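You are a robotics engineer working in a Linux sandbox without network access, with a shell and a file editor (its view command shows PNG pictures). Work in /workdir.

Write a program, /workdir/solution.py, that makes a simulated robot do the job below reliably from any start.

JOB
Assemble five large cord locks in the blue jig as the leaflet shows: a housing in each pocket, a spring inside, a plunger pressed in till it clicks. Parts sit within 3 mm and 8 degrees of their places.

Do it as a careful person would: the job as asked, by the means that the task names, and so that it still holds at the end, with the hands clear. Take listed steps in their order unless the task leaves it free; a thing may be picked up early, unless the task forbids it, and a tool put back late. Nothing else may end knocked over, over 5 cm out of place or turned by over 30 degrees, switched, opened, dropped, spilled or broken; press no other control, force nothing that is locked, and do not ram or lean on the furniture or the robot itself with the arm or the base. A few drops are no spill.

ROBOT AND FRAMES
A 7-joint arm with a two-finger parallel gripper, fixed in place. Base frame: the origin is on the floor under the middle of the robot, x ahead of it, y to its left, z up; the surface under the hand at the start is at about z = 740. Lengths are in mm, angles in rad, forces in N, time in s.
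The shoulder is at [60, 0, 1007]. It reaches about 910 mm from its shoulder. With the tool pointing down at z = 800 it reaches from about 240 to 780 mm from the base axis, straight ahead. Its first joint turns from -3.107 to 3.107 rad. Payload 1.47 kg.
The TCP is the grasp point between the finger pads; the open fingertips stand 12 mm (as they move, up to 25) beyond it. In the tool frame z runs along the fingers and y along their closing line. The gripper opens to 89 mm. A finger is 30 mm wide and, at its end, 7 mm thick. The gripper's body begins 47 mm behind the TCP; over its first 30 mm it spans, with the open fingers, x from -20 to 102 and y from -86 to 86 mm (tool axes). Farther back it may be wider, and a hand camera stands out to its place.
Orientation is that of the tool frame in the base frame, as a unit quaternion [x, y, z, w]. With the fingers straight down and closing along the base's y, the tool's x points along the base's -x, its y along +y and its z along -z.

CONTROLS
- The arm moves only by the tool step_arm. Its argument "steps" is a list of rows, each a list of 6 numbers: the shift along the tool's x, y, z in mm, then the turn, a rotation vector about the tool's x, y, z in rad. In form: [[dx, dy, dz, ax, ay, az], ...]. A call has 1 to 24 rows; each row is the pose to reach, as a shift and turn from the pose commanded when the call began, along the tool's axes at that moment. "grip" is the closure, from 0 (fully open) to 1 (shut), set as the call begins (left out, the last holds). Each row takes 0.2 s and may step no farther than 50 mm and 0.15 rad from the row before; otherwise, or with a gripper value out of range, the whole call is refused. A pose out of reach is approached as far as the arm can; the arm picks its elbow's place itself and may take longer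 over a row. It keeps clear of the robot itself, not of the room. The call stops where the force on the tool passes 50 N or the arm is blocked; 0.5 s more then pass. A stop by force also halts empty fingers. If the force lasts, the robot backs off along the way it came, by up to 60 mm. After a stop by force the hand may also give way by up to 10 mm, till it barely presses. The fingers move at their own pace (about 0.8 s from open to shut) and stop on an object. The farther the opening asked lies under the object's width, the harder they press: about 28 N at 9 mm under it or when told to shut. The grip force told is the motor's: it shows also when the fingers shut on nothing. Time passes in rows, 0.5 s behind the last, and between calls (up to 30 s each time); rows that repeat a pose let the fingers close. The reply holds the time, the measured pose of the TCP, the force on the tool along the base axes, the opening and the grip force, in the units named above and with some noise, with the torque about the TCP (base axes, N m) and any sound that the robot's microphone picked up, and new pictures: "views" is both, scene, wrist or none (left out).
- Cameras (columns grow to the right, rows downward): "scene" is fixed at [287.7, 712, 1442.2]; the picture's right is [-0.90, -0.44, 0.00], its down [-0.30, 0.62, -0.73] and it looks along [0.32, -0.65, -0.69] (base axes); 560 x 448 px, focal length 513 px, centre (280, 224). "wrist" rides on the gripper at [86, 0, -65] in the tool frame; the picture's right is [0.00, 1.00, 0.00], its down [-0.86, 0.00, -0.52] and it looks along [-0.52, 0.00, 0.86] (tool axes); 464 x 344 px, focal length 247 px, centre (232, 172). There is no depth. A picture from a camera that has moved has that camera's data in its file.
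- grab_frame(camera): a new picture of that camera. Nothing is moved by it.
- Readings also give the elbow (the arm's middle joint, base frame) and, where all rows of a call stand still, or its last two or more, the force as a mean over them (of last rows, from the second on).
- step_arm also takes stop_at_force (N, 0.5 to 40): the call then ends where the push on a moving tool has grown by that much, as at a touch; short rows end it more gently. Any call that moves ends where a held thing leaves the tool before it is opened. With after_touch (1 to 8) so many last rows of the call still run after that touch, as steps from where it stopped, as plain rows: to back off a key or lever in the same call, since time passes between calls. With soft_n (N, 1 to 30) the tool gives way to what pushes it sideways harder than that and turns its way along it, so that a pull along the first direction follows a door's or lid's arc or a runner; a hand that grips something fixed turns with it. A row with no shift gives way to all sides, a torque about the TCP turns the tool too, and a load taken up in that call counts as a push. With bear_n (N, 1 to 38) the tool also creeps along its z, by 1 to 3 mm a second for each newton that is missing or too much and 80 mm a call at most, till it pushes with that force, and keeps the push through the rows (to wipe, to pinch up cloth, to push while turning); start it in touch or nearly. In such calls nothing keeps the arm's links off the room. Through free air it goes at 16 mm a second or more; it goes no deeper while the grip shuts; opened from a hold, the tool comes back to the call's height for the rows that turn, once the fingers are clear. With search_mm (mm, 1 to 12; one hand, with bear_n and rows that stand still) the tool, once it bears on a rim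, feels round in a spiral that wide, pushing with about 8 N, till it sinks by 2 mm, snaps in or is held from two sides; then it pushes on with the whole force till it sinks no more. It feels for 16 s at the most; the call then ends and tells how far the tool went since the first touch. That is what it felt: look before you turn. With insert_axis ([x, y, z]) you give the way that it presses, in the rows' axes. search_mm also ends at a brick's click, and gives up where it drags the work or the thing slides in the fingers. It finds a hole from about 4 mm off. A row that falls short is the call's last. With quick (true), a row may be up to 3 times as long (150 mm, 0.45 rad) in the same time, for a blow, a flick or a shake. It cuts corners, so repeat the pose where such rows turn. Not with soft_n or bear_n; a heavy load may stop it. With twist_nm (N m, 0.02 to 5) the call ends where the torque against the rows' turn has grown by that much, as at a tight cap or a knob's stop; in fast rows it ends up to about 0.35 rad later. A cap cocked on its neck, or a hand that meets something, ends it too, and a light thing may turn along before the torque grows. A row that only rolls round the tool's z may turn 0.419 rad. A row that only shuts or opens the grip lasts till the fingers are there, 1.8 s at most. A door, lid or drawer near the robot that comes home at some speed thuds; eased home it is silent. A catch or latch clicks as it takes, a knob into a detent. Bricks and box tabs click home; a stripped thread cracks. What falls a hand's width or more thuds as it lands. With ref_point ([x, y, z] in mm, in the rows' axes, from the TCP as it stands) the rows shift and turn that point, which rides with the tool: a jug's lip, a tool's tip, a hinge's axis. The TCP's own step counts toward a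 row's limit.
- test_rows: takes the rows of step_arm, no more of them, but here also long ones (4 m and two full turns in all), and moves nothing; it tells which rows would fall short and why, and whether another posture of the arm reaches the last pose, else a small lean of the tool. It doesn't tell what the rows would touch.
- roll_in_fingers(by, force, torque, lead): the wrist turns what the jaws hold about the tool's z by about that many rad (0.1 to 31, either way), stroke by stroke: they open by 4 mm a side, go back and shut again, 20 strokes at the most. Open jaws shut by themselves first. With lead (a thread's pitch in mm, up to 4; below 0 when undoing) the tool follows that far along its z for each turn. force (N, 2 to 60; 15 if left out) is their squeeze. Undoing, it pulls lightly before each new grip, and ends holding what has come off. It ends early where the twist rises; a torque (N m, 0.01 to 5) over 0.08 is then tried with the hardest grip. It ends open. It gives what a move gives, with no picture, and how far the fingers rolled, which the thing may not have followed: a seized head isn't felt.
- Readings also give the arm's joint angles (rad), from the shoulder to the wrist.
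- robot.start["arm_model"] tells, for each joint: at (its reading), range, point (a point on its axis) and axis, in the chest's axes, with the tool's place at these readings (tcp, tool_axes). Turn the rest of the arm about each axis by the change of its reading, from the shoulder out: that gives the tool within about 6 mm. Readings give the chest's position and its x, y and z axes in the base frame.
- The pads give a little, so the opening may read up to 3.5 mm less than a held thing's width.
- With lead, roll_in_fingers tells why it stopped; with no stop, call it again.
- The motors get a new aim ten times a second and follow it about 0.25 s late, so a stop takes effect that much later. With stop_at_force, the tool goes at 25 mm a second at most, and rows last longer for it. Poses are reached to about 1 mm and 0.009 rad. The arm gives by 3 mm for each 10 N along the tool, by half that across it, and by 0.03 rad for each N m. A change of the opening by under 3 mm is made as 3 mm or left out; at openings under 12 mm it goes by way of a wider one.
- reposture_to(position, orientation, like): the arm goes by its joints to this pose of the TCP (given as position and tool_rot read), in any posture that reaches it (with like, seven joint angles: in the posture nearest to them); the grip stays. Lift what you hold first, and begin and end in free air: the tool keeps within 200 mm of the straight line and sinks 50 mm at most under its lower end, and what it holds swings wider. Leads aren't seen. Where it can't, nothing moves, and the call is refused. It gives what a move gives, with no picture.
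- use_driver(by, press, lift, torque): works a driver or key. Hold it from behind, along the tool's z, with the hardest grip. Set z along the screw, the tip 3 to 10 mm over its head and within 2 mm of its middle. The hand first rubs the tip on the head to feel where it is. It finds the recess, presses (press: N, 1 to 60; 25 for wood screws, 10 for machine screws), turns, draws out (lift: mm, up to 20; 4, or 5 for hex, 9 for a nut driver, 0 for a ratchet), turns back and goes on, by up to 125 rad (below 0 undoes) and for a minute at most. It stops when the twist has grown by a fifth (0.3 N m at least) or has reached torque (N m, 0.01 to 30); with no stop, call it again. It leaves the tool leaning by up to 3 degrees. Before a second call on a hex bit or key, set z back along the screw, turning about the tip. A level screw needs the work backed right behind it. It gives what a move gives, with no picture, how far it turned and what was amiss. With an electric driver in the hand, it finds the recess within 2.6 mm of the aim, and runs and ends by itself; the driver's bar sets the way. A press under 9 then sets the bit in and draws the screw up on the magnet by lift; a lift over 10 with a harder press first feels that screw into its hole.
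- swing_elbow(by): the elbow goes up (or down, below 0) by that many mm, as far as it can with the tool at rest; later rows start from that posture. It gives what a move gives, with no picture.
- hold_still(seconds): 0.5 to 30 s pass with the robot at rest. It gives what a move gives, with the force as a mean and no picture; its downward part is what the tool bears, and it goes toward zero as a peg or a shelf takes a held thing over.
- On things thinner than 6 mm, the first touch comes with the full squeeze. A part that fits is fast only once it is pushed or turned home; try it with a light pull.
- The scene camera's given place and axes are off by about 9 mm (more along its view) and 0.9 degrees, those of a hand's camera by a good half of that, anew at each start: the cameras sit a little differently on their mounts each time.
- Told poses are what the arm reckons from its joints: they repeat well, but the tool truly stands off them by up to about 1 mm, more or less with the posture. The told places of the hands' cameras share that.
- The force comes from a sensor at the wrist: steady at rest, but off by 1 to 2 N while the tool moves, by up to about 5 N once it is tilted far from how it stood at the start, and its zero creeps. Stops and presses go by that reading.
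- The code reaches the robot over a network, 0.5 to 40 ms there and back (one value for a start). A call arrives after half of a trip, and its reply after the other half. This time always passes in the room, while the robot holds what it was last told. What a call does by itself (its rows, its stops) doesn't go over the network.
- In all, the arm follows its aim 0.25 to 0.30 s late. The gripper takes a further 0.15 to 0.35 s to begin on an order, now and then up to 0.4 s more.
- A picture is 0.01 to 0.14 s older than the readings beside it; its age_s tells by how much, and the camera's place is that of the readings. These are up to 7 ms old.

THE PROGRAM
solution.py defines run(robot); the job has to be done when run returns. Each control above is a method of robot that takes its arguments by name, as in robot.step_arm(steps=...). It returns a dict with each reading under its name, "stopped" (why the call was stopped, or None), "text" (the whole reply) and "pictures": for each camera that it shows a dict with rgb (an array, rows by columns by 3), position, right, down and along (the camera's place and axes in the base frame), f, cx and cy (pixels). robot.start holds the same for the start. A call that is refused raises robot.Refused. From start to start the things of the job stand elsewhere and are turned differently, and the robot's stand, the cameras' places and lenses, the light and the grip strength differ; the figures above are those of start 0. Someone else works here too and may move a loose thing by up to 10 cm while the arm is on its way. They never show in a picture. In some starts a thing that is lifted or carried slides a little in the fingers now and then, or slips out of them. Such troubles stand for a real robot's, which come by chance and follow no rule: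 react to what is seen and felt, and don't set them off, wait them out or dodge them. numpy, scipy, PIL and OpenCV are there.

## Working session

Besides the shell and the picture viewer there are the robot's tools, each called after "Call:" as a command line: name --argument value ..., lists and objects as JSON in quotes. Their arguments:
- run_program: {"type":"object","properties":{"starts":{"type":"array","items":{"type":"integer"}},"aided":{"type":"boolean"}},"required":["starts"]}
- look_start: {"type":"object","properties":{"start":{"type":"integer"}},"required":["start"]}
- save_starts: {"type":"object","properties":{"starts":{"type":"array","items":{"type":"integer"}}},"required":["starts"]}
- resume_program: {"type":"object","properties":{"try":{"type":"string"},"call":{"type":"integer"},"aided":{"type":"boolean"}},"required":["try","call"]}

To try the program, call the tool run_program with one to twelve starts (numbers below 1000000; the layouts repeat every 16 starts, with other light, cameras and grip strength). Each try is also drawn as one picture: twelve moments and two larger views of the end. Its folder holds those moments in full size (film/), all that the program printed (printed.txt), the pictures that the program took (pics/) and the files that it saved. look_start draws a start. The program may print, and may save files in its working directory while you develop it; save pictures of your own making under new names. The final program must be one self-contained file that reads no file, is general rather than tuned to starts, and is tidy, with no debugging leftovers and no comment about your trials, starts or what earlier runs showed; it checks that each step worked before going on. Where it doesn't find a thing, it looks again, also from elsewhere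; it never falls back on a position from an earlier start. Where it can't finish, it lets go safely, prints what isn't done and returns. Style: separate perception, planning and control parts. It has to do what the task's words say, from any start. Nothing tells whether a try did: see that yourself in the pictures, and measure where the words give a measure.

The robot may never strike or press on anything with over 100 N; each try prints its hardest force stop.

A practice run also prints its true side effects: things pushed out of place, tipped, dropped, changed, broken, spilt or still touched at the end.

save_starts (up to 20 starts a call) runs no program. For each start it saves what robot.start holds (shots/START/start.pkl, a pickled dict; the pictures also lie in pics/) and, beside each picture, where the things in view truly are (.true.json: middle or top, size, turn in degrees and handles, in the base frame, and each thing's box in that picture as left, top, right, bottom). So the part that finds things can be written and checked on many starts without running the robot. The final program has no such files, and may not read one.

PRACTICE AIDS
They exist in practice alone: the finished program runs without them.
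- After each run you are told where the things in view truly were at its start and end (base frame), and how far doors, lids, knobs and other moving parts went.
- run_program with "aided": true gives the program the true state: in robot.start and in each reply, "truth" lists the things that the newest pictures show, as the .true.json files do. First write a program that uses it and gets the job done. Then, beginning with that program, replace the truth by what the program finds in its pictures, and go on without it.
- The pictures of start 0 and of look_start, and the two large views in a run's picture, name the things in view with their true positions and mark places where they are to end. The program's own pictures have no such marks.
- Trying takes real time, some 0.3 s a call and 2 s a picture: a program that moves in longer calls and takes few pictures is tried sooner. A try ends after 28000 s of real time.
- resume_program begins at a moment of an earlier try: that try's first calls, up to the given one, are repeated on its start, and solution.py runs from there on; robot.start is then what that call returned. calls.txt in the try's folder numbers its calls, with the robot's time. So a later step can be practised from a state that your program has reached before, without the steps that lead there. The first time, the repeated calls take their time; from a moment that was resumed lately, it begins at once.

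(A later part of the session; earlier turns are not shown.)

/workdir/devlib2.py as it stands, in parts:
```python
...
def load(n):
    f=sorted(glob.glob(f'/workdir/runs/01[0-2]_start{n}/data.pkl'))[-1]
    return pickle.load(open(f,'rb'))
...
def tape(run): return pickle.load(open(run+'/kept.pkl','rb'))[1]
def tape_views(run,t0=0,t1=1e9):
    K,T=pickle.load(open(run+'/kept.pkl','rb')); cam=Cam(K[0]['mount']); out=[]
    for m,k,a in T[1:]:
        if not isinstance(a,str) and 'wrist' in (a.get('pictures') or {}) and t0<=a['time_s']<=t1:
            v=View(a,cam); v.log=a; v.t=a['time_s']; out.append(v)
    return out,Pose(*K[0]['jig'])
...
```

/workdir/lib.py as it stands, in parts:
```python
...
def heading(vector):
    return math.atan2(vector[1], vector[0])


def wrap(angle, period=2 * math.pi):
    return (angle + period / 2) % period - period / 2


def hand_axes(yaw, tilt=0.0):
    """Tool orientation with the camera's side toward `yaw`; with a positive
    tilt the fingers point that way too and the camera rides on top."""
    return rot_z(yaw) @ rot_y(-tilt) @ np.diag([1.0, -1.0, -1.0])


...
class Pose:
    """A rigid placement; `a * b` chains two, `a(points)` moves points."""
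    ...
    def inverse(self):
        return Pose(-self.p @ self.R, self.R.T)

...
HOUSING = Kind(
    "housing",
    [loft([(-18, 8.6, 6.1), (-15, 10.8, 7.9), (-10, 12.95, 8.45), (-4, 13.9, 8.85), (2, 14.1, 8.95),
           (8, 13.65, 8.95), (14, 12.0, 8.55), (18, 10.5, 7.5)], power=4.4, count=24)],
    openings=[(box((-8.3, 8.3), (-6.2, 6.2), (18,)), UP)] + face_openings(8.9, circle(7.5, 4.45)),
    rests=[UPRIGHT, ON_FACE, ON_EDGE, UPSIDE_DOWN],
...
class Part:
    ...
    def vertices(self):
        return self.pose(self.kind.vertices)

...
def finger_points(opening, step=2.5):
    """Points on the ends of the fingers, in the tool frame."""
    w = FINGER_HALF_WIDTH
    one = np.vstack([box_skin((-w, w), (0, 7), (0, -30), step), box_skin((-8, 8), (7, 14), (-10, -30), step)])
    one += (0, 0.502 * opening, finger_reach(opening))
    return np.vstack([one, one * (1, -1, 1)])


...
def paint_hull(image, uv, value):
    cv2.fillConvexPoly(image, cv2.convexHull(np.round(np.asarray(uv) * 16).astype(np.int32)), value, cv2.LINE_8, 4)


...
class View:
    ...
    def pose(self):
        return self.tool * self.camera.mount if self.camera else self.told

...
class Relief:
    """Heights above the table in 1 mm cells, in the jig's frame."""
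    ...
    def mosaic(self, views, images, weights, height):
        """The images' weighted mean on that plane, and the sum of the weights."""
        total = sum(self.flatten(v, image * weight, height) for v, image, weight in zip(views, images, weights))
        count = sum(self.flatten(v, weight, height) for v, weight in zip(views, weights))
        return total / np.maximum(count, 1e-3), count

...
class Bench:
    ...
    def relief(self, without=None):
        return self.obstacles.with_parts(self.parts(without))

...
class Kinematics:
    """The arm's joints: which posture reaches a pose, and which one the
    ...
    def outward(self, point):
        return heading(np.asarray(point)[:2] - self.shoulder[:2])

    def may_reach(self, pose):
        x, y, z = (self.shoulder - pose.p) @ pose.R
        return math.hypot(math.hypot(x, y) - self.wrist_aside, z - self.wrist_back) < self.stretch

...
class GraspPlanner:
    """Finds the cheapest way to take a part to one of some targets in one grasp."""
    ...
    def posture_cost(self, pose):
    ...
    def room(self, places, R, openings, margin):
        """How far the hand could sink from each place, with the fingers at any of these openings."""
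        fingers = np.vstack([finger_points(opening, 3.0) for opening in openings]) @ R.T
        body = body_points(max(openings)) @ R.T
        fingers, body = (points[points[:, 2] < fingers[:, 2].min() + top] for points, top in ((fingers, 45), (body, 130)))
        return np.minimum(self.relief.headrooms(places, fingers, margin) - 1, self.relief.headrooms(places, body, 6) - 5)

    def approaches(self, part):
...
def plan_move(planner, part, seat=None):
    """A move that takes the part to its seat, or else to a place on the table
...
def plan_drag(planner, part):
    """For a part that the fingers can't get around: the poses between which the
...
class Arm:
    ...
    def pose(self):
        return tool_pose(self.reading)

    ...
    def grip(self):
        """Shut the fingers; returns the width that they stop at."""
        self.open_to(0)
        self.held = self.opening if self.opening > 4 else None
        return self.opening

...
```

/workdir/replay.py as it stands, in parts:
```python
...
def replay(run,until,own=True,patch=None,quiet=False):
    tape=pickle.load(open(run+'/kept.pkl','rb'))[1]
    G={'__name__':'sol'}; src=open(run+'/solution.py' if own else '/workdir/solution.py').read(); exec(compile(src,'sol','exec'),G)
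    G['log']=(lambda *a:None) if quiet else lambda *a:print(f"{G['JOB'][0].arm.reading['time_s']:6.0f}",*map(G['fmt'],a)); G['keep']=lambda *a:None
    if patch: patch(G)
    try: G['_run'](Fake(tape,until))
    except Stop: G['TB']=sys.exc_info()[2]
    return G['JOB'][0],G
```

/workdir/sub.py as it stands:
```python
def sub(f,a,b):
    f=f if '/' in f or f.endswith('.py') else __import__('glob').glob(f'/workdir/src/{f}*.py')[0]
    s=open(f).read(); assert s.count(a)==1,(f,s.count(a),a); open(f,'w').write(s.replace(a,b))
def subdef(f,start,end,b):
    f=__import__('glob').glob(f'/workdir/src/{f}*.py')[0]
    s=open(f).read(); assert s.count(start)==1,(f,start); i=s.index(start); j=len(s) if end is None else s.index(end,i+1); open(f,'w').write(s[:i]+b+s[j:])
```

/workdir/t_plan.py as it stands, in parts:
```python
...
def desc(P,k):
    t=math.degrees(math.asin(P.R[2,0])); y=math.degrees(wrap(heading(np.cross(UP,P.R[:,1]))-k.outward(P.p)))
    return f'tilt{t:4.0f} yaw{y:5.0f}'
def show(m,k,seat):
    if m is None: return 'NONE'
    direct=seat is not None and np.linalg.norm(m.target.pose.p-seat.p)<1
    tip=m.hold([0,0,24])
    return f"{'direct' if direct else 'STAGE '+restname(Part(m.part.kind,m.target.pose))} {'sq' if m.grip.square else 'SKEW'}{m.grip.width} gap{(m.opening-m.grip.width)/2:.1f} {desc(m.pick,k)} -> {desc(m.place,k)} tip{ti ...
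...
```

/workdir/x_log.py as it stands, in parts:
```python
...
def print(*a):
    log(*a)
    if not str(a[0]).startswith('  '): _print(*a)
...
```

```bash
cd /workdir && cat > t_lost.py <<'E'
from replay import *
job,G=replay('runs/018_start9',409,quiet=True)
import pickle
from devlib2 import *
b=job.bench; J=Pose(b.jig.p,b.jig.R)
part=[p for p in b.loose if p.kind.name=='housing'][0]
rel=Relief(J,b.relief(without=part).heights)
pickle.dump(((J.p,J.R),rel.heights,(part.pose.p,part.pose.R)),open('v/lost.pkl','wb'))
im=cv2.applyColorMap(np.clip(rel.heights*4,0,255).astype(np.uint8),cv2.COLORMAP_JET)
paint=np.zeros(rel.SHAPE,np.float32); paint_hull(paint,rel.into(part.vertices)[:,:2]-rel.CORNER,1); im[paint>0]=255
V,_=tape_views('runs/018_start9',26,60); 
g=Relief(J)
cols=[g.mosaic(V,[v.rgb[...,c].astype(np.float32) for v in V],[v.unmasked for v in V],0)[0] for c in (2,1,0)]
mos=np.clip(np.dstack(cols),0,255).astype(np.uint8)
cv2.imwrite('v/a.png',np.vstack([im[::-1],mos[::-1]]))
print(rel.into(part.pose.p))
E
python3 t_lost.py; cat src/30_kinematics.py src/45_pilot.py
```

```text
# ======================================================================
# Planning: postures and routes
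# ======================================================================

class Kinematics:
    """The arm's joints: which posture reaches a pose, and which one the
    controller, moving its joints as little as it can, gets to along a way."""

    LEVER = np.array([1, 1, 1, 250.0, 250.0, 250.0])
    SWIVEL_COST = np.array([0, 0, 1.0, 0, 0.35, 0, 0.03])

    def __init__(self, start):
        model = start["arm_model"]
        chest = Pose(start["chest position"], np.array(start["chest axes"]).T)
        self.at = np.array(model["at"])
        self.low, self.high = np.array(model["range"]).T
        self.points = chest(model["point"])
        self.axes = unit(np.array(model["axis"]) @ chest.R.T)
        self.tool = chest * Pose(model["tcp"], np.array(model["tool_axes"]).T)
        self.shoulder, elbow, wrist = self.points[[1, 3, 4]]
        self.stretch = np.linalg.norm(elbow - self.shoulder) + np.linalg.norm(wrist - elbow) - 4
        wrist = self.tool.inverse()(wrist)
        self.wrist_aside, self.wrist_back = math.hypot(wrist[0], wrist[1]), wrist[2]

    def forward(self, joints):
        """The tool's pose, the places of the joints and the Jacobian."""
        R, p = np.eye(3), np.zeros(3)
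        axes, points = np.empty((7, 3)), np.empty((7, 3))
        for i, turn in enumerate(joints - self.at):
            axes[i], points[i] = R @ self.axes[i], R @ self.points[i] + p
            R = R @ rot(self.axes[i] * turn)
            p = points[i] - R @ self.points[i]
        tool = Pose(p, R) * self.tool
        return tool, points, np.c_[np.cross(axes, tool.p - points), axes].T * self.LEVER[:, None]

    def outward(self, point):
        return heading(np.asarray(point)[:2] - self.shoulder[:2])

    def may_reach(self, pose):
        x, y, z = (self.shoulder - pose.p) @ pose.R
        return math.hypot(math.hypot(x, y) - self.wrist_aside, z - self.wrist_back) < self.stretch

    def awkwardness(self, joints):
        return float(self.SWIVEL_COST @ joints ** 2 + 12 * (self.past_comfort(joints) ** 2).sum())

    def nimble(self, joints):
        """False near postures from which the tool can't go every way."""
        return np.linalg.svd(self.forward(joints)[2], compute_uv=False)[-1] > 45

    def past_comfort(self, joints):
        return joints - np.clip(joints, self.low + 0.45, self.high - 0.45)

    def converge(self, joints, goal, steps, ease=0.0):
        """Joints that reach the goal, or None; `ease` slides them toward comfort."""
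        for k in range(steps):
            tool, points, jacobian = self.forward(joints)
            miss = tool.gap(goal) * self.LEVER
            easing = ease if k < steps - 8 else 0.0
            if np.abs(miss).max() < 0.3 and not easing:
                within = np.all(joints > self.low + 0.1) and np.all(joints < self.high - 0.1)
                return joints if within and np.linalg.norm(points[4] - self.shoulder) < self.stretch + 1 else None
            wish = -easing * (self.SWIVEL_COST * joints + 12 * self.past_comfort(joints))
            wish = np.clip(wish, -0.3, 0.3)
            step = wish + jacobian.T @ np.linalg.solve(jacobian @ jacobian.T + 4 * np.eye(6), miss - jacobian @ wish)
            joints = joints + step * min(1.0, 0.4 / (np.abs(step).max() + 1e-9))
        return None

    def posture(self, pose):
        """An easy, elbow-up posture for the pose, or None."""
        if not self.may_reach(pose):
            return None
        turn = self.outward(pose([0, 0, self.wrist_back]))
        roll = wrap(turn - heading(np.cross(UP, pose.R[:, 1])))
        best = None
        for swivel in (0.0, 0.8, -0.8):
            last = np.clip(wrap(roll - 0.5 * swivel), -2.6, 2.6)
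            joints = self.converge(np.array([turn - 0.7 * swivel, 0.5, swivel, 1.7, 0, 0.8, last]), pose, 30, 0.6)
            if joints is not None and (best is None or self.awkwardness(joints) < self.awkwardness(best)):
                best = joints
            if best is not None and self.awkwardness(best) < 0.5:
                break
        return best if best is not None and self.awkwardness(best) < 2.2 else None

    def follow(self, joints, start, goal):
        """The postures along the straight way, or None where it can't be gone."""
        postures = []
        for pose in between(start, goal, 20.0, 0.07):
            before, joints = joints, self.converge(joints, pose, 8)
            if joints is None or np.abs(joints - before).max() > 0.35:
                return None
            postures.append(joints)
        return postures

    def sweep(self, first, last, depth=3):
        """Postures that lead to the last one by joint moves in which the tool hardly sags."""
        middle = (first + last) / 2
        place = (self.forward(first)[0].p + self.forward(last)[0].p) / 2
        if depth == 0 or self.forward(middle)[0].p[2] > place[2] - 25:
            return [last]
        for _ in range(4):
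            tool, _, jacobian = self.forward(middle)
            middle[:4] += np.linalg.pinv(jacobian[:3, :4]) @ (place - tool.p)
        return self.sweep(first, middle, depth - 1) + self.sweep(middle, last, depth - 1)

    def trace(self, first, last):
        """Poses of the tool along a joint move."""
        return [self.forward(joints)[0] for joints in np.linspace(first, last, 3 + int(np.abs(last - first).max() / 0.05))]

    def link_points(self, joints):
        """Points on the underside of the forearm and the wrist."""
        points = self.forward(joints)[1]
        centres = np.array([points[3], (points[3] + points[4]) / 2, points[4], (points[4] + points[6]) / 2, points[6]])
        around = 55 * unit(box((-1, 0, 1), (-1, 0, 1), (-1, -0.1)))
        return (centres[:, None] + around).reshape(-1, 3)


class Router:
    """Finds ways for the hand that keep clear of what stands on the bench."""

    EYE_SHIFTS = ((0, 0), (0, 25), (-35, 0), (35, 0), (-35, 35), (35, 30), (-80, 20), (70, 10), (70, 50),
                  (110, 20), (-80, 80), (150, 30), (200, 50), (200, 130))    # toward the robot, and up

    def __init__(self, kinematics):
        self.kinematics = kinematics

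    def clear(self, postures, relief, load):
        for joints in postures:
            tool = self.kinematics.forward(joints)[0]
            if relief.headroom(np.vstack([tool(load), self.kinematics.link_points(joints)]), 8) < 6:
                return False
        return True

    def routes(self, joints, start, goal, relief, load, then=None, lowest=0):
        """Ways up, across and down, the lowest first. Each is a list of legs
        (pose, posture); a leg without a posture is a straight line. `load` has
        the points of the hand and of what it holds, `then` is a pose to go on to."""
        arm = self.kinematics
        end = arm.posture(then or goal)
        if end is None:
            return
        if then is not None:
            end = (arm.follow(end, then, goal) or [end])[-1]
        for height in [TABLE_Z + h for h in (0, 75, 90, 105, 120, 140, 180, 240, 320) if h >= lowest]:
            first, second = (pose.shifted(UP * max(0.0, height - pose.p[2])) for pose in (start, goal))
            rise = arm.follow(joints, start, first)
            if rise is None:
                continue
            across = arm.follow(rise[-1], first, second)
            sink = across and arm.follow(across[-1], second, goal)
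            if sink and arm.awkwardness(sink[-1]) < arm.awkwardness(end) + 0.35 \
                    and (then is None or arm.follow(sink[-1], goal, then)) and self.clear(across[::2], relief, load):
                yield [(first, None), (second, None), (goal, None)]
            back = arm.follow(end, goal, second)
            if back and height >= TABLE_Z + 110:
                stops = arm.sweep(rise[-1], back[-1])
                passed = [q for a, b in zip(rise[-1:] + stops, stops)
                          for q in np.linspace(a, b, 4 + int(np.abs(b - a).max() / 0.08))]
                if self.clear(passed, relief, np.vstack([load, load + (0, 0, 15)])):
                    yield [(first, None), *[(arm.forward(q)[0], q) for q in stops[:-1]], (second, back[-1]), (goal, None)]

    def viewpoint(self, target, eye, relief, mount, load, yaw=None, overhead=False):
        """A pose from which the hand camera, at `eye` or as near there as may be, has the target
        in view beyond the fingers. For a view from `overhead` the hand turns rather than shifts."""
        arm = self.kinematics
        outward = arm.outward(target)
        look_angle = math.atan2(-mount.R[0, 2], mount.R[2, 2])
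        if overhead:
            options = itertools.product(((0, 0), (0, 30), (0, 60)), outward + np.array([0, 0.8, -0.8]), (0.17, 0.3, 0.42))
        else:
            options = itertools.product(self.EYE_SHIFTS, ([] if yaw is None else [yaw]) + [outward], (0.17,))
        for (back, up), facing, above_centre in options:
            place = eye - back * rot_z(outward)[:, 0] + up * UP
            ray = (target - place) @ rot_z(facing)
            R = hand_axes(facing, look_angle + math.atan2(ray[0], -ray[2]) - above_centre)
            pose = Pose(place - R @ mount.p, R)
            joints = arm.posture(pose) if relief.headroom(pose(load), 8) > 8 else None
            if joints is not None and arm.nimble(joints) and self.clear([joints], relief, load):
                return pose
        return None
# ======================================================================
# Control: going places and taking pictures
# ======================================================================

class Pilot:
    """Takes the hand to poses and viewpoints, over what is known of the bench."""

    def __init__(self, robot):
        self.robot, self.arm = robot, Arm(robot)
        self.kinematics = Kinematics(robot.start)
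        self.router = Router(self.kinematics)
        self.camera = Camera(robot.start)

    def travel(self, goal, relief, cargo=None, then=None):
        """Go to the goal, in a posture that can go on to `then`; True if it got
        there. `cargo` has the points of a held thing in the tool frame."""
        arm = self.arm
        load = hand_points(arm.opening, 6)
        load = load if cargo is None else np.vstack([load, cargo])
        for lowest in (0, 0, 140, 240):
            legs = next(self.router.routes(arm.joints, arm.aim, goal, relief, load, then, lowest), None)
            if legs is None:
                log("no route", arm.joints, arm.aim.p, goal.p)
                return False
            if all(self.fly(pose, joints) for pose, joints in legs) and np.linalg.norm(arm.pose.p - goal.p) < 3 \
                    and (then is None or self.kinematics.follow(arm.joints, goal, then)):
                return True
            log("again", arm.joints, arm.pose.p - goal.p)
        return False

    def fly(self, pose, joints):
        if joints is not None:
            return self.arm.swing(pose, joints, self.kinematics.trace(self.arm.joints, joints))
        return np.abs(self.arm.aim.gap(pose) * Kinematics.LEVER).max() < 0.05 or self.arm.line(pose)

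    def picture(self):
        self.arm.run_rows([self.arm.aim], views="wrist")
        return View(self.arm.reading, self.camera)

    def look(self, target, eye, relief, **wishes):
        """A view of the target from about `eye`, or None."""
        pose = self.router.viewpoint(target, eye, relief, self.camera.mount, hand_points(self.arm.opening, 8), **wishes)
        return self.picture() if pose is not None and self.travel(pose, relief) else NoneTraceback (most recent call last):
  File "/workdir/t_lost.py", line 2, in <module>
    job,G=replay('runs/018_start9',409,quiet=True)
          ~~~~~~^^^^^^^^^^^^^^^^^^^^^^^^^^^^^^^^^^
  File "/workdir/replay.py", line 24, in replay
    try: G['_run'](Fake(tape,until))
         ~~~~~~~~~^^^^^^^^^^^^^^^^^^
  File "sol", line 2132, in run
  File "sol", line 2103, in assemble
  File "sol", line 2072, in fill
  File "sol", line 2023, in shift_part
  File "sol", line 2196, in carry
ValueError: invalid literal for int() with base 10: '/workdir'
```

View /workdir/v/a.png

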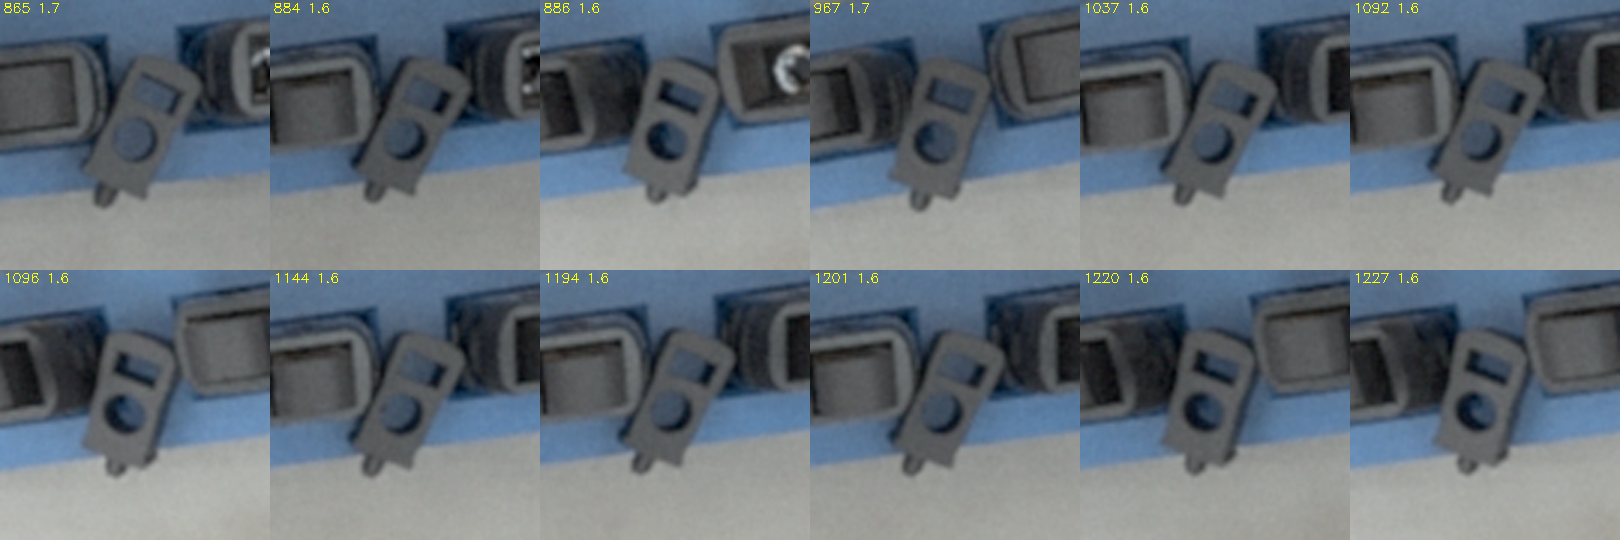

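```bash
cd /workdir && python3 - <<'E'
from sub import *
sub('replay.py',"exec(compile(src,'sol','exec'),G)","exec(compile(src.replace('os.getcwd()',repr(run)),'sol','exec'),G)")
E
python3 t_lost.py
```

```text
Pocket 1, housing: it doesn't go in; looking again.
Pocket 4, housing: it slipped out of the fingers; looking again.
[274.05 140.41   8.81]
```

View /workdir/v/a.png

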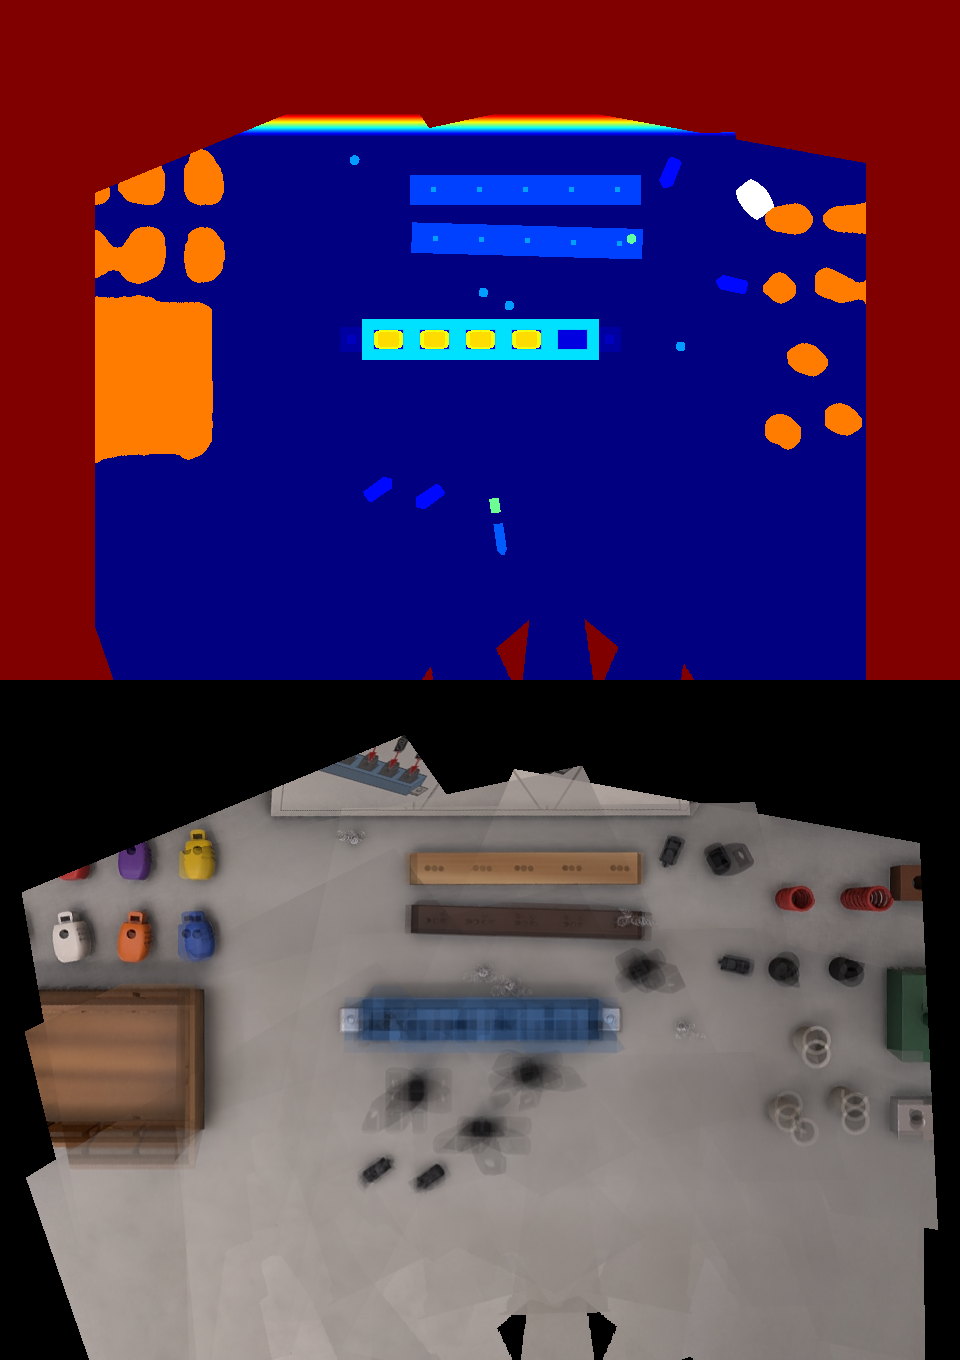

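```bash
cd /workdir && cat > t_lost2.py <<'E'
from devlib2 import *
from t_plan import show,desc
(Jp,JR),H,(p,R)=pickle.load(open('v/lost.pkl','rb')); J=Pose(Jp,JR); rel=Relief(J,H); part=Part(HOUSING,Pose(p,R))
k=Kinematics(tape('runs/018_start9')[0])
pl=GraspPlanner(k,rel); A=pl.approaches(part)
print('axis vs outward',math.degrees(wrap(heading(R[:,2])-k.outward(p))), 'outward in jig', math.degrees(wrap(k.outward(p)-heading(JR[:,0]))))
for a in A:
    if k.may_reach(a.near) and a.cost<9:
        rows=a.placings
        print(a.grip.width,a.grip.square,desc(a.near,k),f'{a.cost:.2f}',len(rows), len(rows) and (rows[:,5].min(),pl.posture_cost(Pose(rows[rows[:,5].argmin(),:3],a.R))))
t=time.time(); print(show(plan_move(pl,part,None),k,None),time.time()-t)
t=time.time(); w=plan_drag(pl,part); print(time.time()-t,w and (J.inverse()(w[0].p),J.inverse()(w[1].p),desc(w[0],k)))
E
python3 t_lost2.py
```

```text
axis vs outward -128.88479005309912 outward in jig 76.7417512260243
28.2 True tilt  40 yaw   52 0.55 0 0
28.2 True tilt  45 yaw   52 0.61 0 0
28.2 True tilt  50 yaw   52 0.69 0 0
28.2 True tilt  55 yaw   52 0.77 0 0
28.2 True tilt  60 yaw   52 0.85 0 0
28.2 True tilt -40 yaw -128 0.80 0 0
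28.2 True tilt -45 yaw -128 0.86 0 0
36.0 False tilt  30 yaw  -39 0.14 0 0
36.0 False tilt  35 yaw  -39 0.19 0 0
36.0 False tilt  40 yaw  -40 0.25 0 0
36.0 False tilt  45 yaw  -40 0.31 0 0
36.0 False tilt  50 yaw  -40 0.38 0 0
36.0 False tilt  55 yaw  -40 0.46 0 0
36.0 False tilt  60 yaw  -40 0.55 0 0
36.0 False tilt -30 yaw  141 0.51 0 0
36.0 False tilt -35 yaw  141 0.55 0 0
36.0 False tilt -40 yaw  140 0.61 0 0
36.0 False tilt -45 yaw  140 0.68 0 0
40.5 False tilt  30 yaw  -17 0.54 0 0
40.5 False tilt  35 yaw  -17 0.59 0 0
40.5 False tilt  40 yaw  -17 0.64 0 0
40.5 False tilt  45 yaw  -17 0.71 0 0
40.5 False tilt  50 yaw  -17 0.78 0 0
40.5 False tilt  55 yaw  -17 0.86 0 0
40.5 False tilt  60 yaw  -17 0.95 0 0
40.5 False tilt -30 yaw  163 1.19 0 0
40.5 False tilt -35 yaw  163 1.24 0 0
40.5 False tilt -40 yaw  163 1.30 0 0
40.5 False tilt -45 yaw  163 1.37 0 0
39.0 False tilt  30 yaw    6 0.54 0 0
39.0 False tilt  35 yaw    6 0.59 0 0
39.0 False tilt  40 yaw    6 0.64 0 0
39.0 False tilt  45 yaw    6 0.71 0 0
39.0 False tilt  50 yaw    6 0.78 0 0
39.0 False tilt  55 yaw    6 0.86 0 0
39.0 False tilt  60 yaw    6 0.95 0 0
39.0 False tilt -30 yaw -174 1.39 0 0
39.0 False tilt -35 yaw -174 1.43 0 0
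39.0 False tilt -40 yaw -174 1.49 0 0
39.0 False tilt -45 yaw -174 1.56 0 0
32.2 False tilt  30 yaw   29 0.54 0 0
32.2 False tilt  35 yaw   30 0.59 0 0
32.2 False tilt  40 yaw   30 0.64 0 0
32.2 False tilt  45 yaw   30 0.71 0 0
32.2 False tilt  50 yaw   30 0.78 0 0
32.2 False tilt  55 yaw   30 0.86 0 0
32.2 False tilt  60 yaw   30 0.95 0 0
32.2 False tilt -30 yaw -151 1.02 0 0
32.2 False tilt -35 yaw -150 1.07 0 0
32.2 False tilt -40 yaw -150 1.12 0 0
32.2 False tilt -45 yaw -150 1.19 0 0
NONE 0.4948287010192871
1.2572705745697021 None
```

```bash
cd /workdir && cat >> t_lost2.py <<'E'
top=np.r_[p[:2],part.vertices[:,2].max()]; fingers=finger_points(0); out=k.outward(p)
for tilt in (20,30,40,50,60):
  for yaw in (-45,-30,-15,0,15,30,45):
    R=hand_axes(out+math.radians(yaw),math.radians(tilt)); h=fingers@R[2]
    s=Pose(top-R@fingers[h<h.min()+0.3].mean(axis=0),R)
    print(tilt,yaw,pl.room(s.p[None],R,(0,),1).round(1),round(pl.posture_cost(s),2),end=' | ')
  print()
E
python3 t_lost2.py | tail -6; cat src/40_arm.py
```

```text
1.5010426044464111 None
20 -45 [-4.9] inf | 20 -30 [-8.2] inf | 20 -15 [-8.2] inf | 20 0 [-8.2] inf | 20 15 [-8.2] inf | 20 30 [-8.2] inf | 20 45 [-8.2] inf | 
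30 -45 [-1.4] inf | 30 -30 [-6.2] 1.52 | 30 -15 [-10.9] 0.01 | 30 0 [-10.9] 0.0 | 30 15 [-10.9] 0.01 | 30 30 [-10.9] 1.52 | 30 45 [-10.9] inf | 
40 -45 [3.9] 1.56 | 40 -30 [-8.3] 0.05 | 40 -15 [-14.4] 0.02 | 40 0 [-14.4] 0.0 | 40 15 [-14.4] 0.02 | 40 30 [-14.4] 0.05 | 40 45 [-14.4] 1.56 | 
50 -45 [3.3] 0.11 | 50 -30 [-3.9] 0.14 | 50 -15 [-11.2] 0.07 | 50 0 [-18.5] 0.0 | 50 15 [-18.5] 0.07 | 50 30 [-18.5] 0.14 | 50 45 [-45.] inf | 
60 -45 [16.8] 0.19 | 60 -30 [1.6] 0.29 | 60 -15 [-6.6] 0.1 | 60 0 [-23.1] 0.0 | 60 15 [-23.1] 0.1 | 60 30 [-23.1] 0.29 | 60 45 [-74.8] inf | 
# ======================================================================
# Control: the arm
# ======================================================================

class Trouble(Exception):
    """A step didn't work."""


class Blocked(Trouble):
    """A grasp didn't work, and isn't to be tried the same way again."""


class Missing(Trouble):
    """A part isn't where it was thought to be."""

    def __init__(self, place):
        super().__init__("it is gone from its place")
        self.place = place


class Arm:
    """Straight moves, touches and grips; it keeps count of the commanded pose,
    from which the robot measures its rows."""

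    def __init__(self, robot):
        self.robot = robot
        self.reading = robot.start
        self.aim = self.pose
        self.held = None             # the width of what the fingers hold

    @property
    def pose(self):
        return tool_pose(self.reading)

    @property
    def joints(self):
        return np.array(self.reading["joint angles"])

    @property
    def opening(self):
        return self.reading["opening"]

    @property
    def force(self):
        return np.array(self.reading["force"])

    @property
    def sounds(self):
        return str(self.reading.get("heard", ""))

    def check_hold(self):
        if self.held and (self.opening < 4 or "left the tool" in str(self.reading["stopped"])):
            self.held = None
            raise Trouble("it slipped out of the fingers")

    def rows(self, poses):
        steps = [self.aim.gap(pose) for pose in poses]
        return [[float(v) for v in np.r_[s[:3] @ self.aim.R, s[3:] @ self.aim.R]] for s in steps]

    def run_rows(self, poses, **options):
        """Go through the poses; True if nothing stopped the tool on the way."""
        for k in range(0, len(poses), 24):
            part = poses[k:k + 24]
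            start = self.aim
            self.reading = self.robot.step_arm(steps=self.rows(part), **options)
            self.aim = part[-1]
            miss = self.pose.gap(self.aim)
            if self.reading["stopped"] or np.linalg.norm(miss[:3]) > 12 or np.linalg.norm(miss[3:]) > 0.08:
                self.aim = self.pose
                way = part[-1].p - start.p
                if "row's line" in self.reading["text"] and np.linalg.norm(way) > 1:
                    way = unit(way)
                    self.aim = Pose(start.p + way * (way @ (self.pose.p - start.p)), start.R)
                log("stop", self.reading["stopped"], miss) if "as was asked" not in str(self.reading["stopped"]) else None
                self.check_hold()
                return False
            self.check_hold()
        return True

    def line(self, goal, mm=40.0, **options):
        return self.run_rows(between(self.aim, goal, mm, 0.13), **options)

    def settle(self, tolerance=0.5):
        """Take out what the readings still show between the tool and its aim."""
        goal = self.aim
        for _ in range(4):
            miss = self.pose.gap(goal)
            if np.linalg.norm(miss[:2]) < tolerance and abs(miss[2]) < 1.5 * tolerance \
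                    and np.linalg.norm(miss[3:]) < 0.008:
                break
            self.run_rows([goal.nudged(0.7 * miss)] * 2)
            self.aim = goal

    def feel(self, shift, force, mm=1.0):
        """Move by `shift` till the push has grown by `force`; True at a touch."""
        return not self.line(self.aim.shifted(shift), mm=mm, stop_at_force=force)

    def swing(self, goal, joints, trace=()):
        """Go by the joints or, if the robot won't, through the poses that this would `trace`;
        True if the tool got there."""
        quaternion = Rotation.from_matrix(goal.R).as_quat()
        try:
            self.reading = self.robot.reposture_to(
                position=goal.p.tolist(), orientation=quaternion.tolist(), like=joints.tolist())
        except self.robot.Refused:
            log("refused", self.joints, joints)
            stops = [self.aim, *trace[1:-1], goal]
            return bool(trace) and self.run_rows([pose for a, b in zip(stops, stops[1:]) for pose in between(a, b, 30, 0.12)])
        arrived = not self.reading["stopped"] and np.linalg.norm(self.pose.p - goal.p) < 8
        self.aim = goal if arrived else self.pose
        self.check_hold()
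        return arrived

    def shove(self, shift, rows=2):
        """Shift the aim against something that holds the tool back."""
        poses = [self.aim.shifted(shift * (k + 1) / rows) for k in range(rows)]
        self.reading = self.robot.step_arm(steps=self.rows(poses))
        self.aim = self.pose if self.reading["stopped"] else poses[-1]

    def open_to(self, width):
        self.held = None
        self.reading = self.robot.step_arm(steps=[[0] * 6], grip=float(np.clip(1 - width / FULL_OPENING, 0, 1)))

    def grip(self):
        """Shut the fingers; returns the width that they stop at."""
        self.open_to(0)
        self.held = self.opening if self.opening > 4 else None
        return self.opening

    def mean_force(self):
        self.reading = self.robot.hold_still(seconds=0.5)
        self.check_hold()
        return np.array(self.reading.get("mean force", self.force))


def between(start, goal, mm, rad):
    """Evenly spaced poses on the straight way from start (left out) to goal."""
    step = start.gap(goal)
    count = max(1, math.ceil(np.linalg.norm(step[:3]) / mm), math.ceil(np.linalg.norm(step[3:]) / rad))
    return [start.nudged(step * k / count) for k in range(1, count + 1)]
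```

```bash
cd /workdir && grep -B6 "gone from" runs/018_start15/log.txt runs/018_start{7,10,11,13,14}/log.txt | cut -c1-260; grep -B3 "gone from" runs/018_start2/log.txt | head -12 | cut -c1-260; cat src/20_views.py
```

```text
runs/018_start15/log.txt-   655    push [-3.18,-0.18,21.41] [0.2,0.0,-0.7] 
runs/018_start15/log.txt-   656    push [-1.98,0.32,21.21] [-0.5,0.1,-1.7] snap
runs/018_start15/log.txt-   662    confirm plunger [0.13,0.21,0.0,-0.0,0.0,-0.0] 0.90 (0.94 0.78 0.93 0.11)
runs/018_start15/log.txt-   662 plunger 2 [764.04,-118.28,744.91] 0.90 STAGE SKEW26.5 gap5.0 t10 y41 -> t10 y45 tip[5.0,-1.0,-3.0] drop0.0 cost3.31
runs/018_start15/log.txt-   672    truth hover [-0.04,0.28,0.09] tool [0.12,-0.26,-0.07] tilt 90 yaw -14.00 exp 89.95
runs/018_start15/log.txt-   672    confirm plunger [0.15,-0.25,0.01,-0.0,-0.0,-0.0] 0.26 (0.86 0.96 0.25 0.23)
runs/018_start15/log.txt:   672 Pocket 3, plunger: it is gone from its place; looking again.
--
runs/018_start15/log.txt-   751    push [-1.46,-0.21,20.67] [0.6,-0.1,-0.9] 
runs/018_start15/log.txt-   752    push [-1.26,-0.31,21.37] [-0.1,0.3,-1.8] snap
runs/018_start15/log.txt-   758    confirm plunger [-0.09,0.53,0.0,-0.0,0.0,-0.0] 0.86 (0.94 0.73 0.94 0.19)
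runs/018_start15/log.txt-   758 plunger 3 [646.08,130.94,744.93] 0.86 SEAT sq13.7 gap5.0 t45 y48 -> t-45 y177 tip[-0.0,8.0,1.0] drop1.9 cost2.22
runs/018_start15/log.txt-   768    truth hover [44.92,-4.94,33.07] tool [36.5,41.19,-10.35] tilt 0 yaw 90.00 exp 90.00
runs/018_start15/log.txt-   768    confirm plunger [0.0,0.0,0.0,0.0,0.0,0.0] -0.22 (0.00 0.06 0.00 0.00)
runs/018_start15/log.txt:   768 Pocket 4, plunger: it is gone from its place; looking again.
--
runs/018_start10/log.txt-   103    truth lift [-0.18,-0.7,-0.59] tool [-0.53,0.49,0.58] tilt 0 yaw -147.00 exp 0.33
runs/018_start10/log.txt-   107    truth hand [-0.51,-0.04,0.12] tool [-0.39,-0.33,-0.12] tilt 0 yaw -135.00 exp 0.16
runs/018_start10/log.txt-   113 lower (0 0) at [0.62,-0.05,-0.94]
runs/018_start10/log.txt-   120    seat 0 [-0.35,-0.43] rim 1.00 blue 0.00 ring -0.02 [1.5,-1.8] mouth 0.06 0.26 0.36
runs/018_start10/log.txt-   121    confirm housing [0.74,1.96,-3.7,0.46,-2.09,2.09] 0.24 (0.34 0.60 0.88 0.35)
runs/018_start10/log.txt-   125    confirm housing [0.2,1.52,-3.58,-1.49,-0.55,0.05] 0.20 (0.32 0.60 0.89 0.49)
runs/018_start10/log.txt:   125 Pocket 2, housing: it is gone from its place; looking again.
   446 spring 1 [590.75,250.89,771.93] 0.49 STAGE sq8.8 gap2.5 t-30 y65 -> t-30 y45 tip[-0.0,-12.0,10.0] drop0.0 cost2.35
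   455    truth hover [1.25,1.11,0.07] tool [0.93,1.24,-0.62] tilt 0 yaw -154.00 exp 0.02
   455    confirm spring [0.0,0.0,0.0,0.0,0.0,0.0] 0.00 (0.00 0.60 0.00 0.00)
   455 Pocket 2, spring: it is gone from its place; looking again.
--
   653 spring 3 [592.03,250.46,771.93] 0.54 STAGE sq8.8 gap5.0 t-35 y65 -> t-35 y-0 tip[-0.0,-12.0,11.0] drop0.0 cost2.04
   661    truth hover [-0.03,1.54,0.07] tool [1.22,-0.04,-0.94] tilt 0 yaw -154.00 exp 0.03
   661    confirm spring [0.0,0.0,0.0,0.0,0.0,0.0] 0.00 (0.00 0.60 0.00 0.00)
   661 Pocket 4, spring: it is gone from its place; looking again.
--
   709 spring 4 [591.97,250.96,771.94] 0.49 STAGE sq8.8 gap2.5 t-30 y65 -> t-30 y45 tip[0.0,-12.0,10.0] drop0.0 cost2.35
   717    truth hover [0.03,1.04,0.06] tool [0.86,0.03,-0.58] tilt 0 yaw -154.00 exp 0.03
# ======================================================================
# Perception: pictures and outlines
# ======================================================================

def sample(image, uv, outside=0.0, border=cv2.BORDER_CONSTANT):
    """The image's values at points of any array shape."""
    flat = np.asarray(uv, np.float32).reshape(-1, 2)
    grid = np.zeros((-(-max(len(flat), 1) // 256) * 256, 2), np.float32)
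    grid[:len(flat)] = flat
    values = cv2.remap(image, grid.reshape(-1, 256, 2), None, cv2.INTER_LINEAR,
                       borderMode=border, borderValue=outside)
    return values.ravel()[:len(flat)].reshape(np.shape(uv)[:-1])


def disc(size):
    return cv2.getStructuringElement(cv2.MORPH_ELLIPSE, (size, size))


def ramp(values, zero, one):
    return np.clip((values - zero) / (one - zero), 0, 1).astype(np.float32)


def paint_hull(image, uv, value):
    cv2.fillConvexPoly(image, cv2.convexHull(np.round(np.asarray(uv) * 16).astype(np.int32)), value, cv2.LINE_8, 4)


class Camera:
    """The hand camera's place on the tool: as told at first, then as calibrated."""

    def __init__(self, start):
        self.mount = tool_pose(start).inverse() * camera_pose(start["pictures"]["wrist"])


def tool_pose(reading):
    return Pose(reading["position"], Rotation.from_quat(reading["tool_rot"]).as_matrix())


def camera_pose(picture):
    axes = np.c_[picture["right"], picture["down"], picture["along"]]
    return Pose(picture["position"], Rotation.from_matrix(axes).as_matrix())


class View:
    """A picture, the place it was taken from and the maps made from it.
    With a `camera` it is the hand camera's picture, else the scene camera's."""

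    def __init__(self, reading, camera=None):
        picture = reading["pictures"]["wrist" if camera else "scene"]
        self.rgb, self.f, self.size = picture["rgb"], picture["f"], picture["rgb"].shape[1::-1]
        self.centre = np.array([picture["cx"], picture["cy"]]) - 0.5
        self.camera, self.told = camera, camera_pose(picture)
        self.tool, self.opening = tool_pose(reading), reading["opening"]

    @property
    def pose(self):
        return self.tool * self.camera.mount if self.camera else self.told

    def project(self, points, pose=None):
        pose = pose or self.pose
        local = (points - pose.p) @ pose.R
        return local[..., :2] / np.maximum(local[..., 2:], 5.0) * self.f + self.centre

    def on_plane(self, uv, z):
        """The points at height z that these pixels show."""
        pose = self.pose
        rays = np.c_[(uv - self.centre) / self.f, np.ones(len(uv))] @ pose.R.T
        return pose.p + rays * ((z - pose.p[2]) / np.minimum(rays[:, 2], -1e-3))[:, None]

    def homography(self, origin, x_step, y_step):
        """From the cells of a flat grid to pixels."""
        pose = self.pose
        lens = np.array([[self.f, 0, self.centre[0]], [0, self.f, self.centre[1]], [0, 0, 1]])
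        return lens @ pose.R.T @ np.c_[x_step, y_step, origin - pose.p]

    def scale(self, point):
        """Pixels to a mm at that point."""
        pose = self.pose
        return self.f / max((point - pose.p) @ pose.R[:, 2], 20.0)

    @cached_property
    def unmasked(self):
        """1 where the hand hides nothing."""
        mask = np.ones(self.rgb.shape[:2], np.uint8)
        if self.camera:
            for piece in finger_pieces(self.opening):
                paint_hull(mask, self.project(piece, self.camera.mount), 0)
        return cv2.erode(mask, disc(5)).astype(np.float32)

    @cached_property
    def colour(self):
        """The picture as shares of the bare table's colour nearby."""
        image = self.rgb.astype(np.float32) + 1
        small = cv2.resize(image, None, fx=0.25, fy=0.25, interpolation=cv2.INTER_AREA)
        value = small.max(axis=2)
        pale = (small.min(axis=2) > 0.62 * value) & (value > 0.7 * np.percentile(value, 70))
        typical = np.median(small[pale] if pale.any() else small.reshape(-1, 3), axis=0)
        share = small / typical
        bare = (np.ptp(share, axis=2) < 0.12) & (share.mean(axis=2) > 0.7) & (share.mean(axis=2) < 1.4)
        weight = cv2.GaussianBlur(bare.astype(np.float32), (0, 0), 7)[..., None]
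        level = (cv2.GaussianBlur(small * bare[..., None], (0, 0), 7) + 0.03 * typical) / (weight + 0.03)
        return image / cv2.resize(level, self.size)

    @cached_property
    def value(self):
        return self.colour.max(axis=2)

    @cached_property
    def blueness(self):
        return self.colour[..., 2] - self.colour[..., 0]

    @cached_property
    def redness(self):
        return -cv2.GaussianBlur(self.blueness, (0, 0), 0.8) / (cv2.GaussianBlur(self.value, (0, 0), 0.8) + 0.1)

    @cached_property
    def dark(self):
        """1 for black plastic, 0 for table, wood and jig."""
        return ramp(self.value, 0.8, 0.56) * ramp(self.redness, 0.13, 0.05) * ramp(self.redness, -0.42, -0.26)

    @cached_property
    def lines(self):
        """How densely fine lines, light or dark, cover the picture."""
        grey = cv2.GaussianBlur(self.colour.mean(axis=2), (0, 0), 0.5)
        smooth = cv2.medianBlur(grey, 5)
        fine = np.abs(grey - smooth)
        grain = 2.5 * np.median(fine)
        return np.minimum(cv2.GaussianBlur(ramp(fine, grain, grain + 0.04), (0, 0), 1.2) * ramp(smooth, 0.33, 0.48), 0.8)

    @cached_property
    def wire(self):
        """1 for the coils of a spring."""
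        return ramp(self.lines, 0.3, 0.6)

    @cached_property
    def lightness(self):
        """Rises from black plastic to anything else, dark wood too."""
        return self.value + np.abs(self.blueness)

    @cached_property
    def stuff(self):
        """1 where something other than the table shows, be it lit or shaded."""
        colour = cv2.GaussianBlur(self.colour, (0, 0), 1.0)
        odd = (colour.max(axis=2) < 0.45) | (np.ptp(colour, axis=2) > 0.24 * colour.max(axis=2)) | (self.wire > 0.6)
        return cv2.morphologyEx(odd.astype(np.float32), cv2.MORPH_CLOSE, disc(19))

    @cached_property
    def blue(self):
        r, g, b = cv2.split(cv2.GaussianBlur(self.colour, (0, 0), 0.7))
        return ((b - r > 0.35 * b) & (b - r > 0.12) & (b > g)).astype(np.uint8)


def outline(pieces, spacing):
    """Points on the joint outline of projected convex pieces. Each lies between
    vertices i and j (counted through all pieces), the share w along; returns
    i, j, w and the outward normals."""
    hulls = []
    for uv in pieces:
        order = cv2.convexHull(uv.astype(np.float32), returnPoints=False)[:, 0]
        sides = np.roll(uv[order], -1, axis=0) - uv[order]
        lengths = np.linalg.norm(sides, axis=1) + 1e-9
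        hulls.append((order, lengths, np.c_[sides[:, 1], -sides[:, 0]] / lengths[:, None]))
    found, first = [], 0
    for uv, (order, lengths, normals) in zip(pieces, hulls):
        ends = np.cumsum(lengths)
        along = np.arange(spacing / 2, ends[-1], spacing)
        side = np.searchsorted(ends, along)
        i, j, w = order[side], np.roll(order, -1)[side], (1 - (ends[side] - along) / lengths[side])[:, None]
        probes = uv[i] * (1 - w) + uv[j] * w + 0.7 * normals[side]
        free = np.ones(len(side), bool)
        for other, (other_order, _, other_normals) in zip(pieces, hulls):
            if other is not uv:
                free &= (probes @ other_normals.T - (other[other_order] * other_normals).sum(axis=1)).max(axis=1) > 0
        found.append((i[free] + first, j[free] + first, w[free], normals[side][free]))
        first += len(uv)
    return [np.concatenate(column) for column in zip(*found)]


def outline_points(view, pieces, spacing, pose=None):
    """The points of the pieces that make their outline, and its normals."""
    i, j, w, normals = outline([view.project(piece, pose) for piece in pieces], spacing)
    vertices = np.vstack(pieces)
    return vertices[i] * (1 - w) + vertices[j] * w, normals


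def find_edges(image, uv, normals, reach):
    """Where the image rises most along each normal, within `reach` pixels, and how steeply."""
    steps = np.arange(-reach - 1, reach + 1.01, 0.5)
    across = normals[:, ::-1] * (-1, 1)
    lines = uv[:, None] + normals[:, None] * steps[:, None]
    profile = sum(sample(image, lines + k * across[:, None], np.nan) for k in (-1, 0, 1)) / 3
    slope, steps = np.nan_to_num(profile[:, 2:] - profile[:, :-2]), steps[2:-2]
    before, middle, after = slope[:, :-2], slope[:, 1:-1], slope[:, 2:]
    merit = np.where((middle >= after) & (middle > before), middle * np.exp(-0.6 * (steps / reach) ** 2), 0)
    best = merit.argmax(axis=1)
    a, b, c = (values[np.arange(len(uv)), best] for values in (before, middle, after))
    offset = steps[best] + np.clip(0.25 * (a - c) / np.minimum(a - 2 * b + c, -1e-6), -0.25, 0.25)
    return uv + normals * offset[:, None], np.where(merit.max(axis=1, initial=0) > 0, b, 0)


class EdgeMatch:
    """Points of a model, each with the edge that was found near it in a view."""

    def __init__(self, view, points, uv, normals, image, reach, least):
        found, strength = find_edges(image, uv, normals, reach)
        good = strength > least
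        self.view, self.points, self.normals, self.found = view, points[good], normals[good], found[good]
        self.asked = len(points)

    def errors(self, pose, camera=None):
        return ((self.view.project(pose(self.points), camera) - self.found) * self.normals).sum(axis=1)


def solve(errors, start, spread, stiffness=1e-3):
    """Robust least squares by a few Gauss-Newton steps. Errors well over `spread`
    count little; each unknown times its `stiffness` counts as one more error."""
    x = np.array(start, float)
    pull = np.diag(np.broadcast_to(stiffness, x.shape) ** 2.0)
    for _ in range(4):
        now = errors(x)
        slopes = np.array([(errors(x + 1e-4 * step) - now) / 1e-4 for step in np.eye(len(x))]).T
        weight = 1 / (1 + (now / spread) ** 2)
        x -= np.linalg.solve(slopes.T * weight @ slopes + pull, slopes.T @ (weight * now) + pull @ x)
    return x
```

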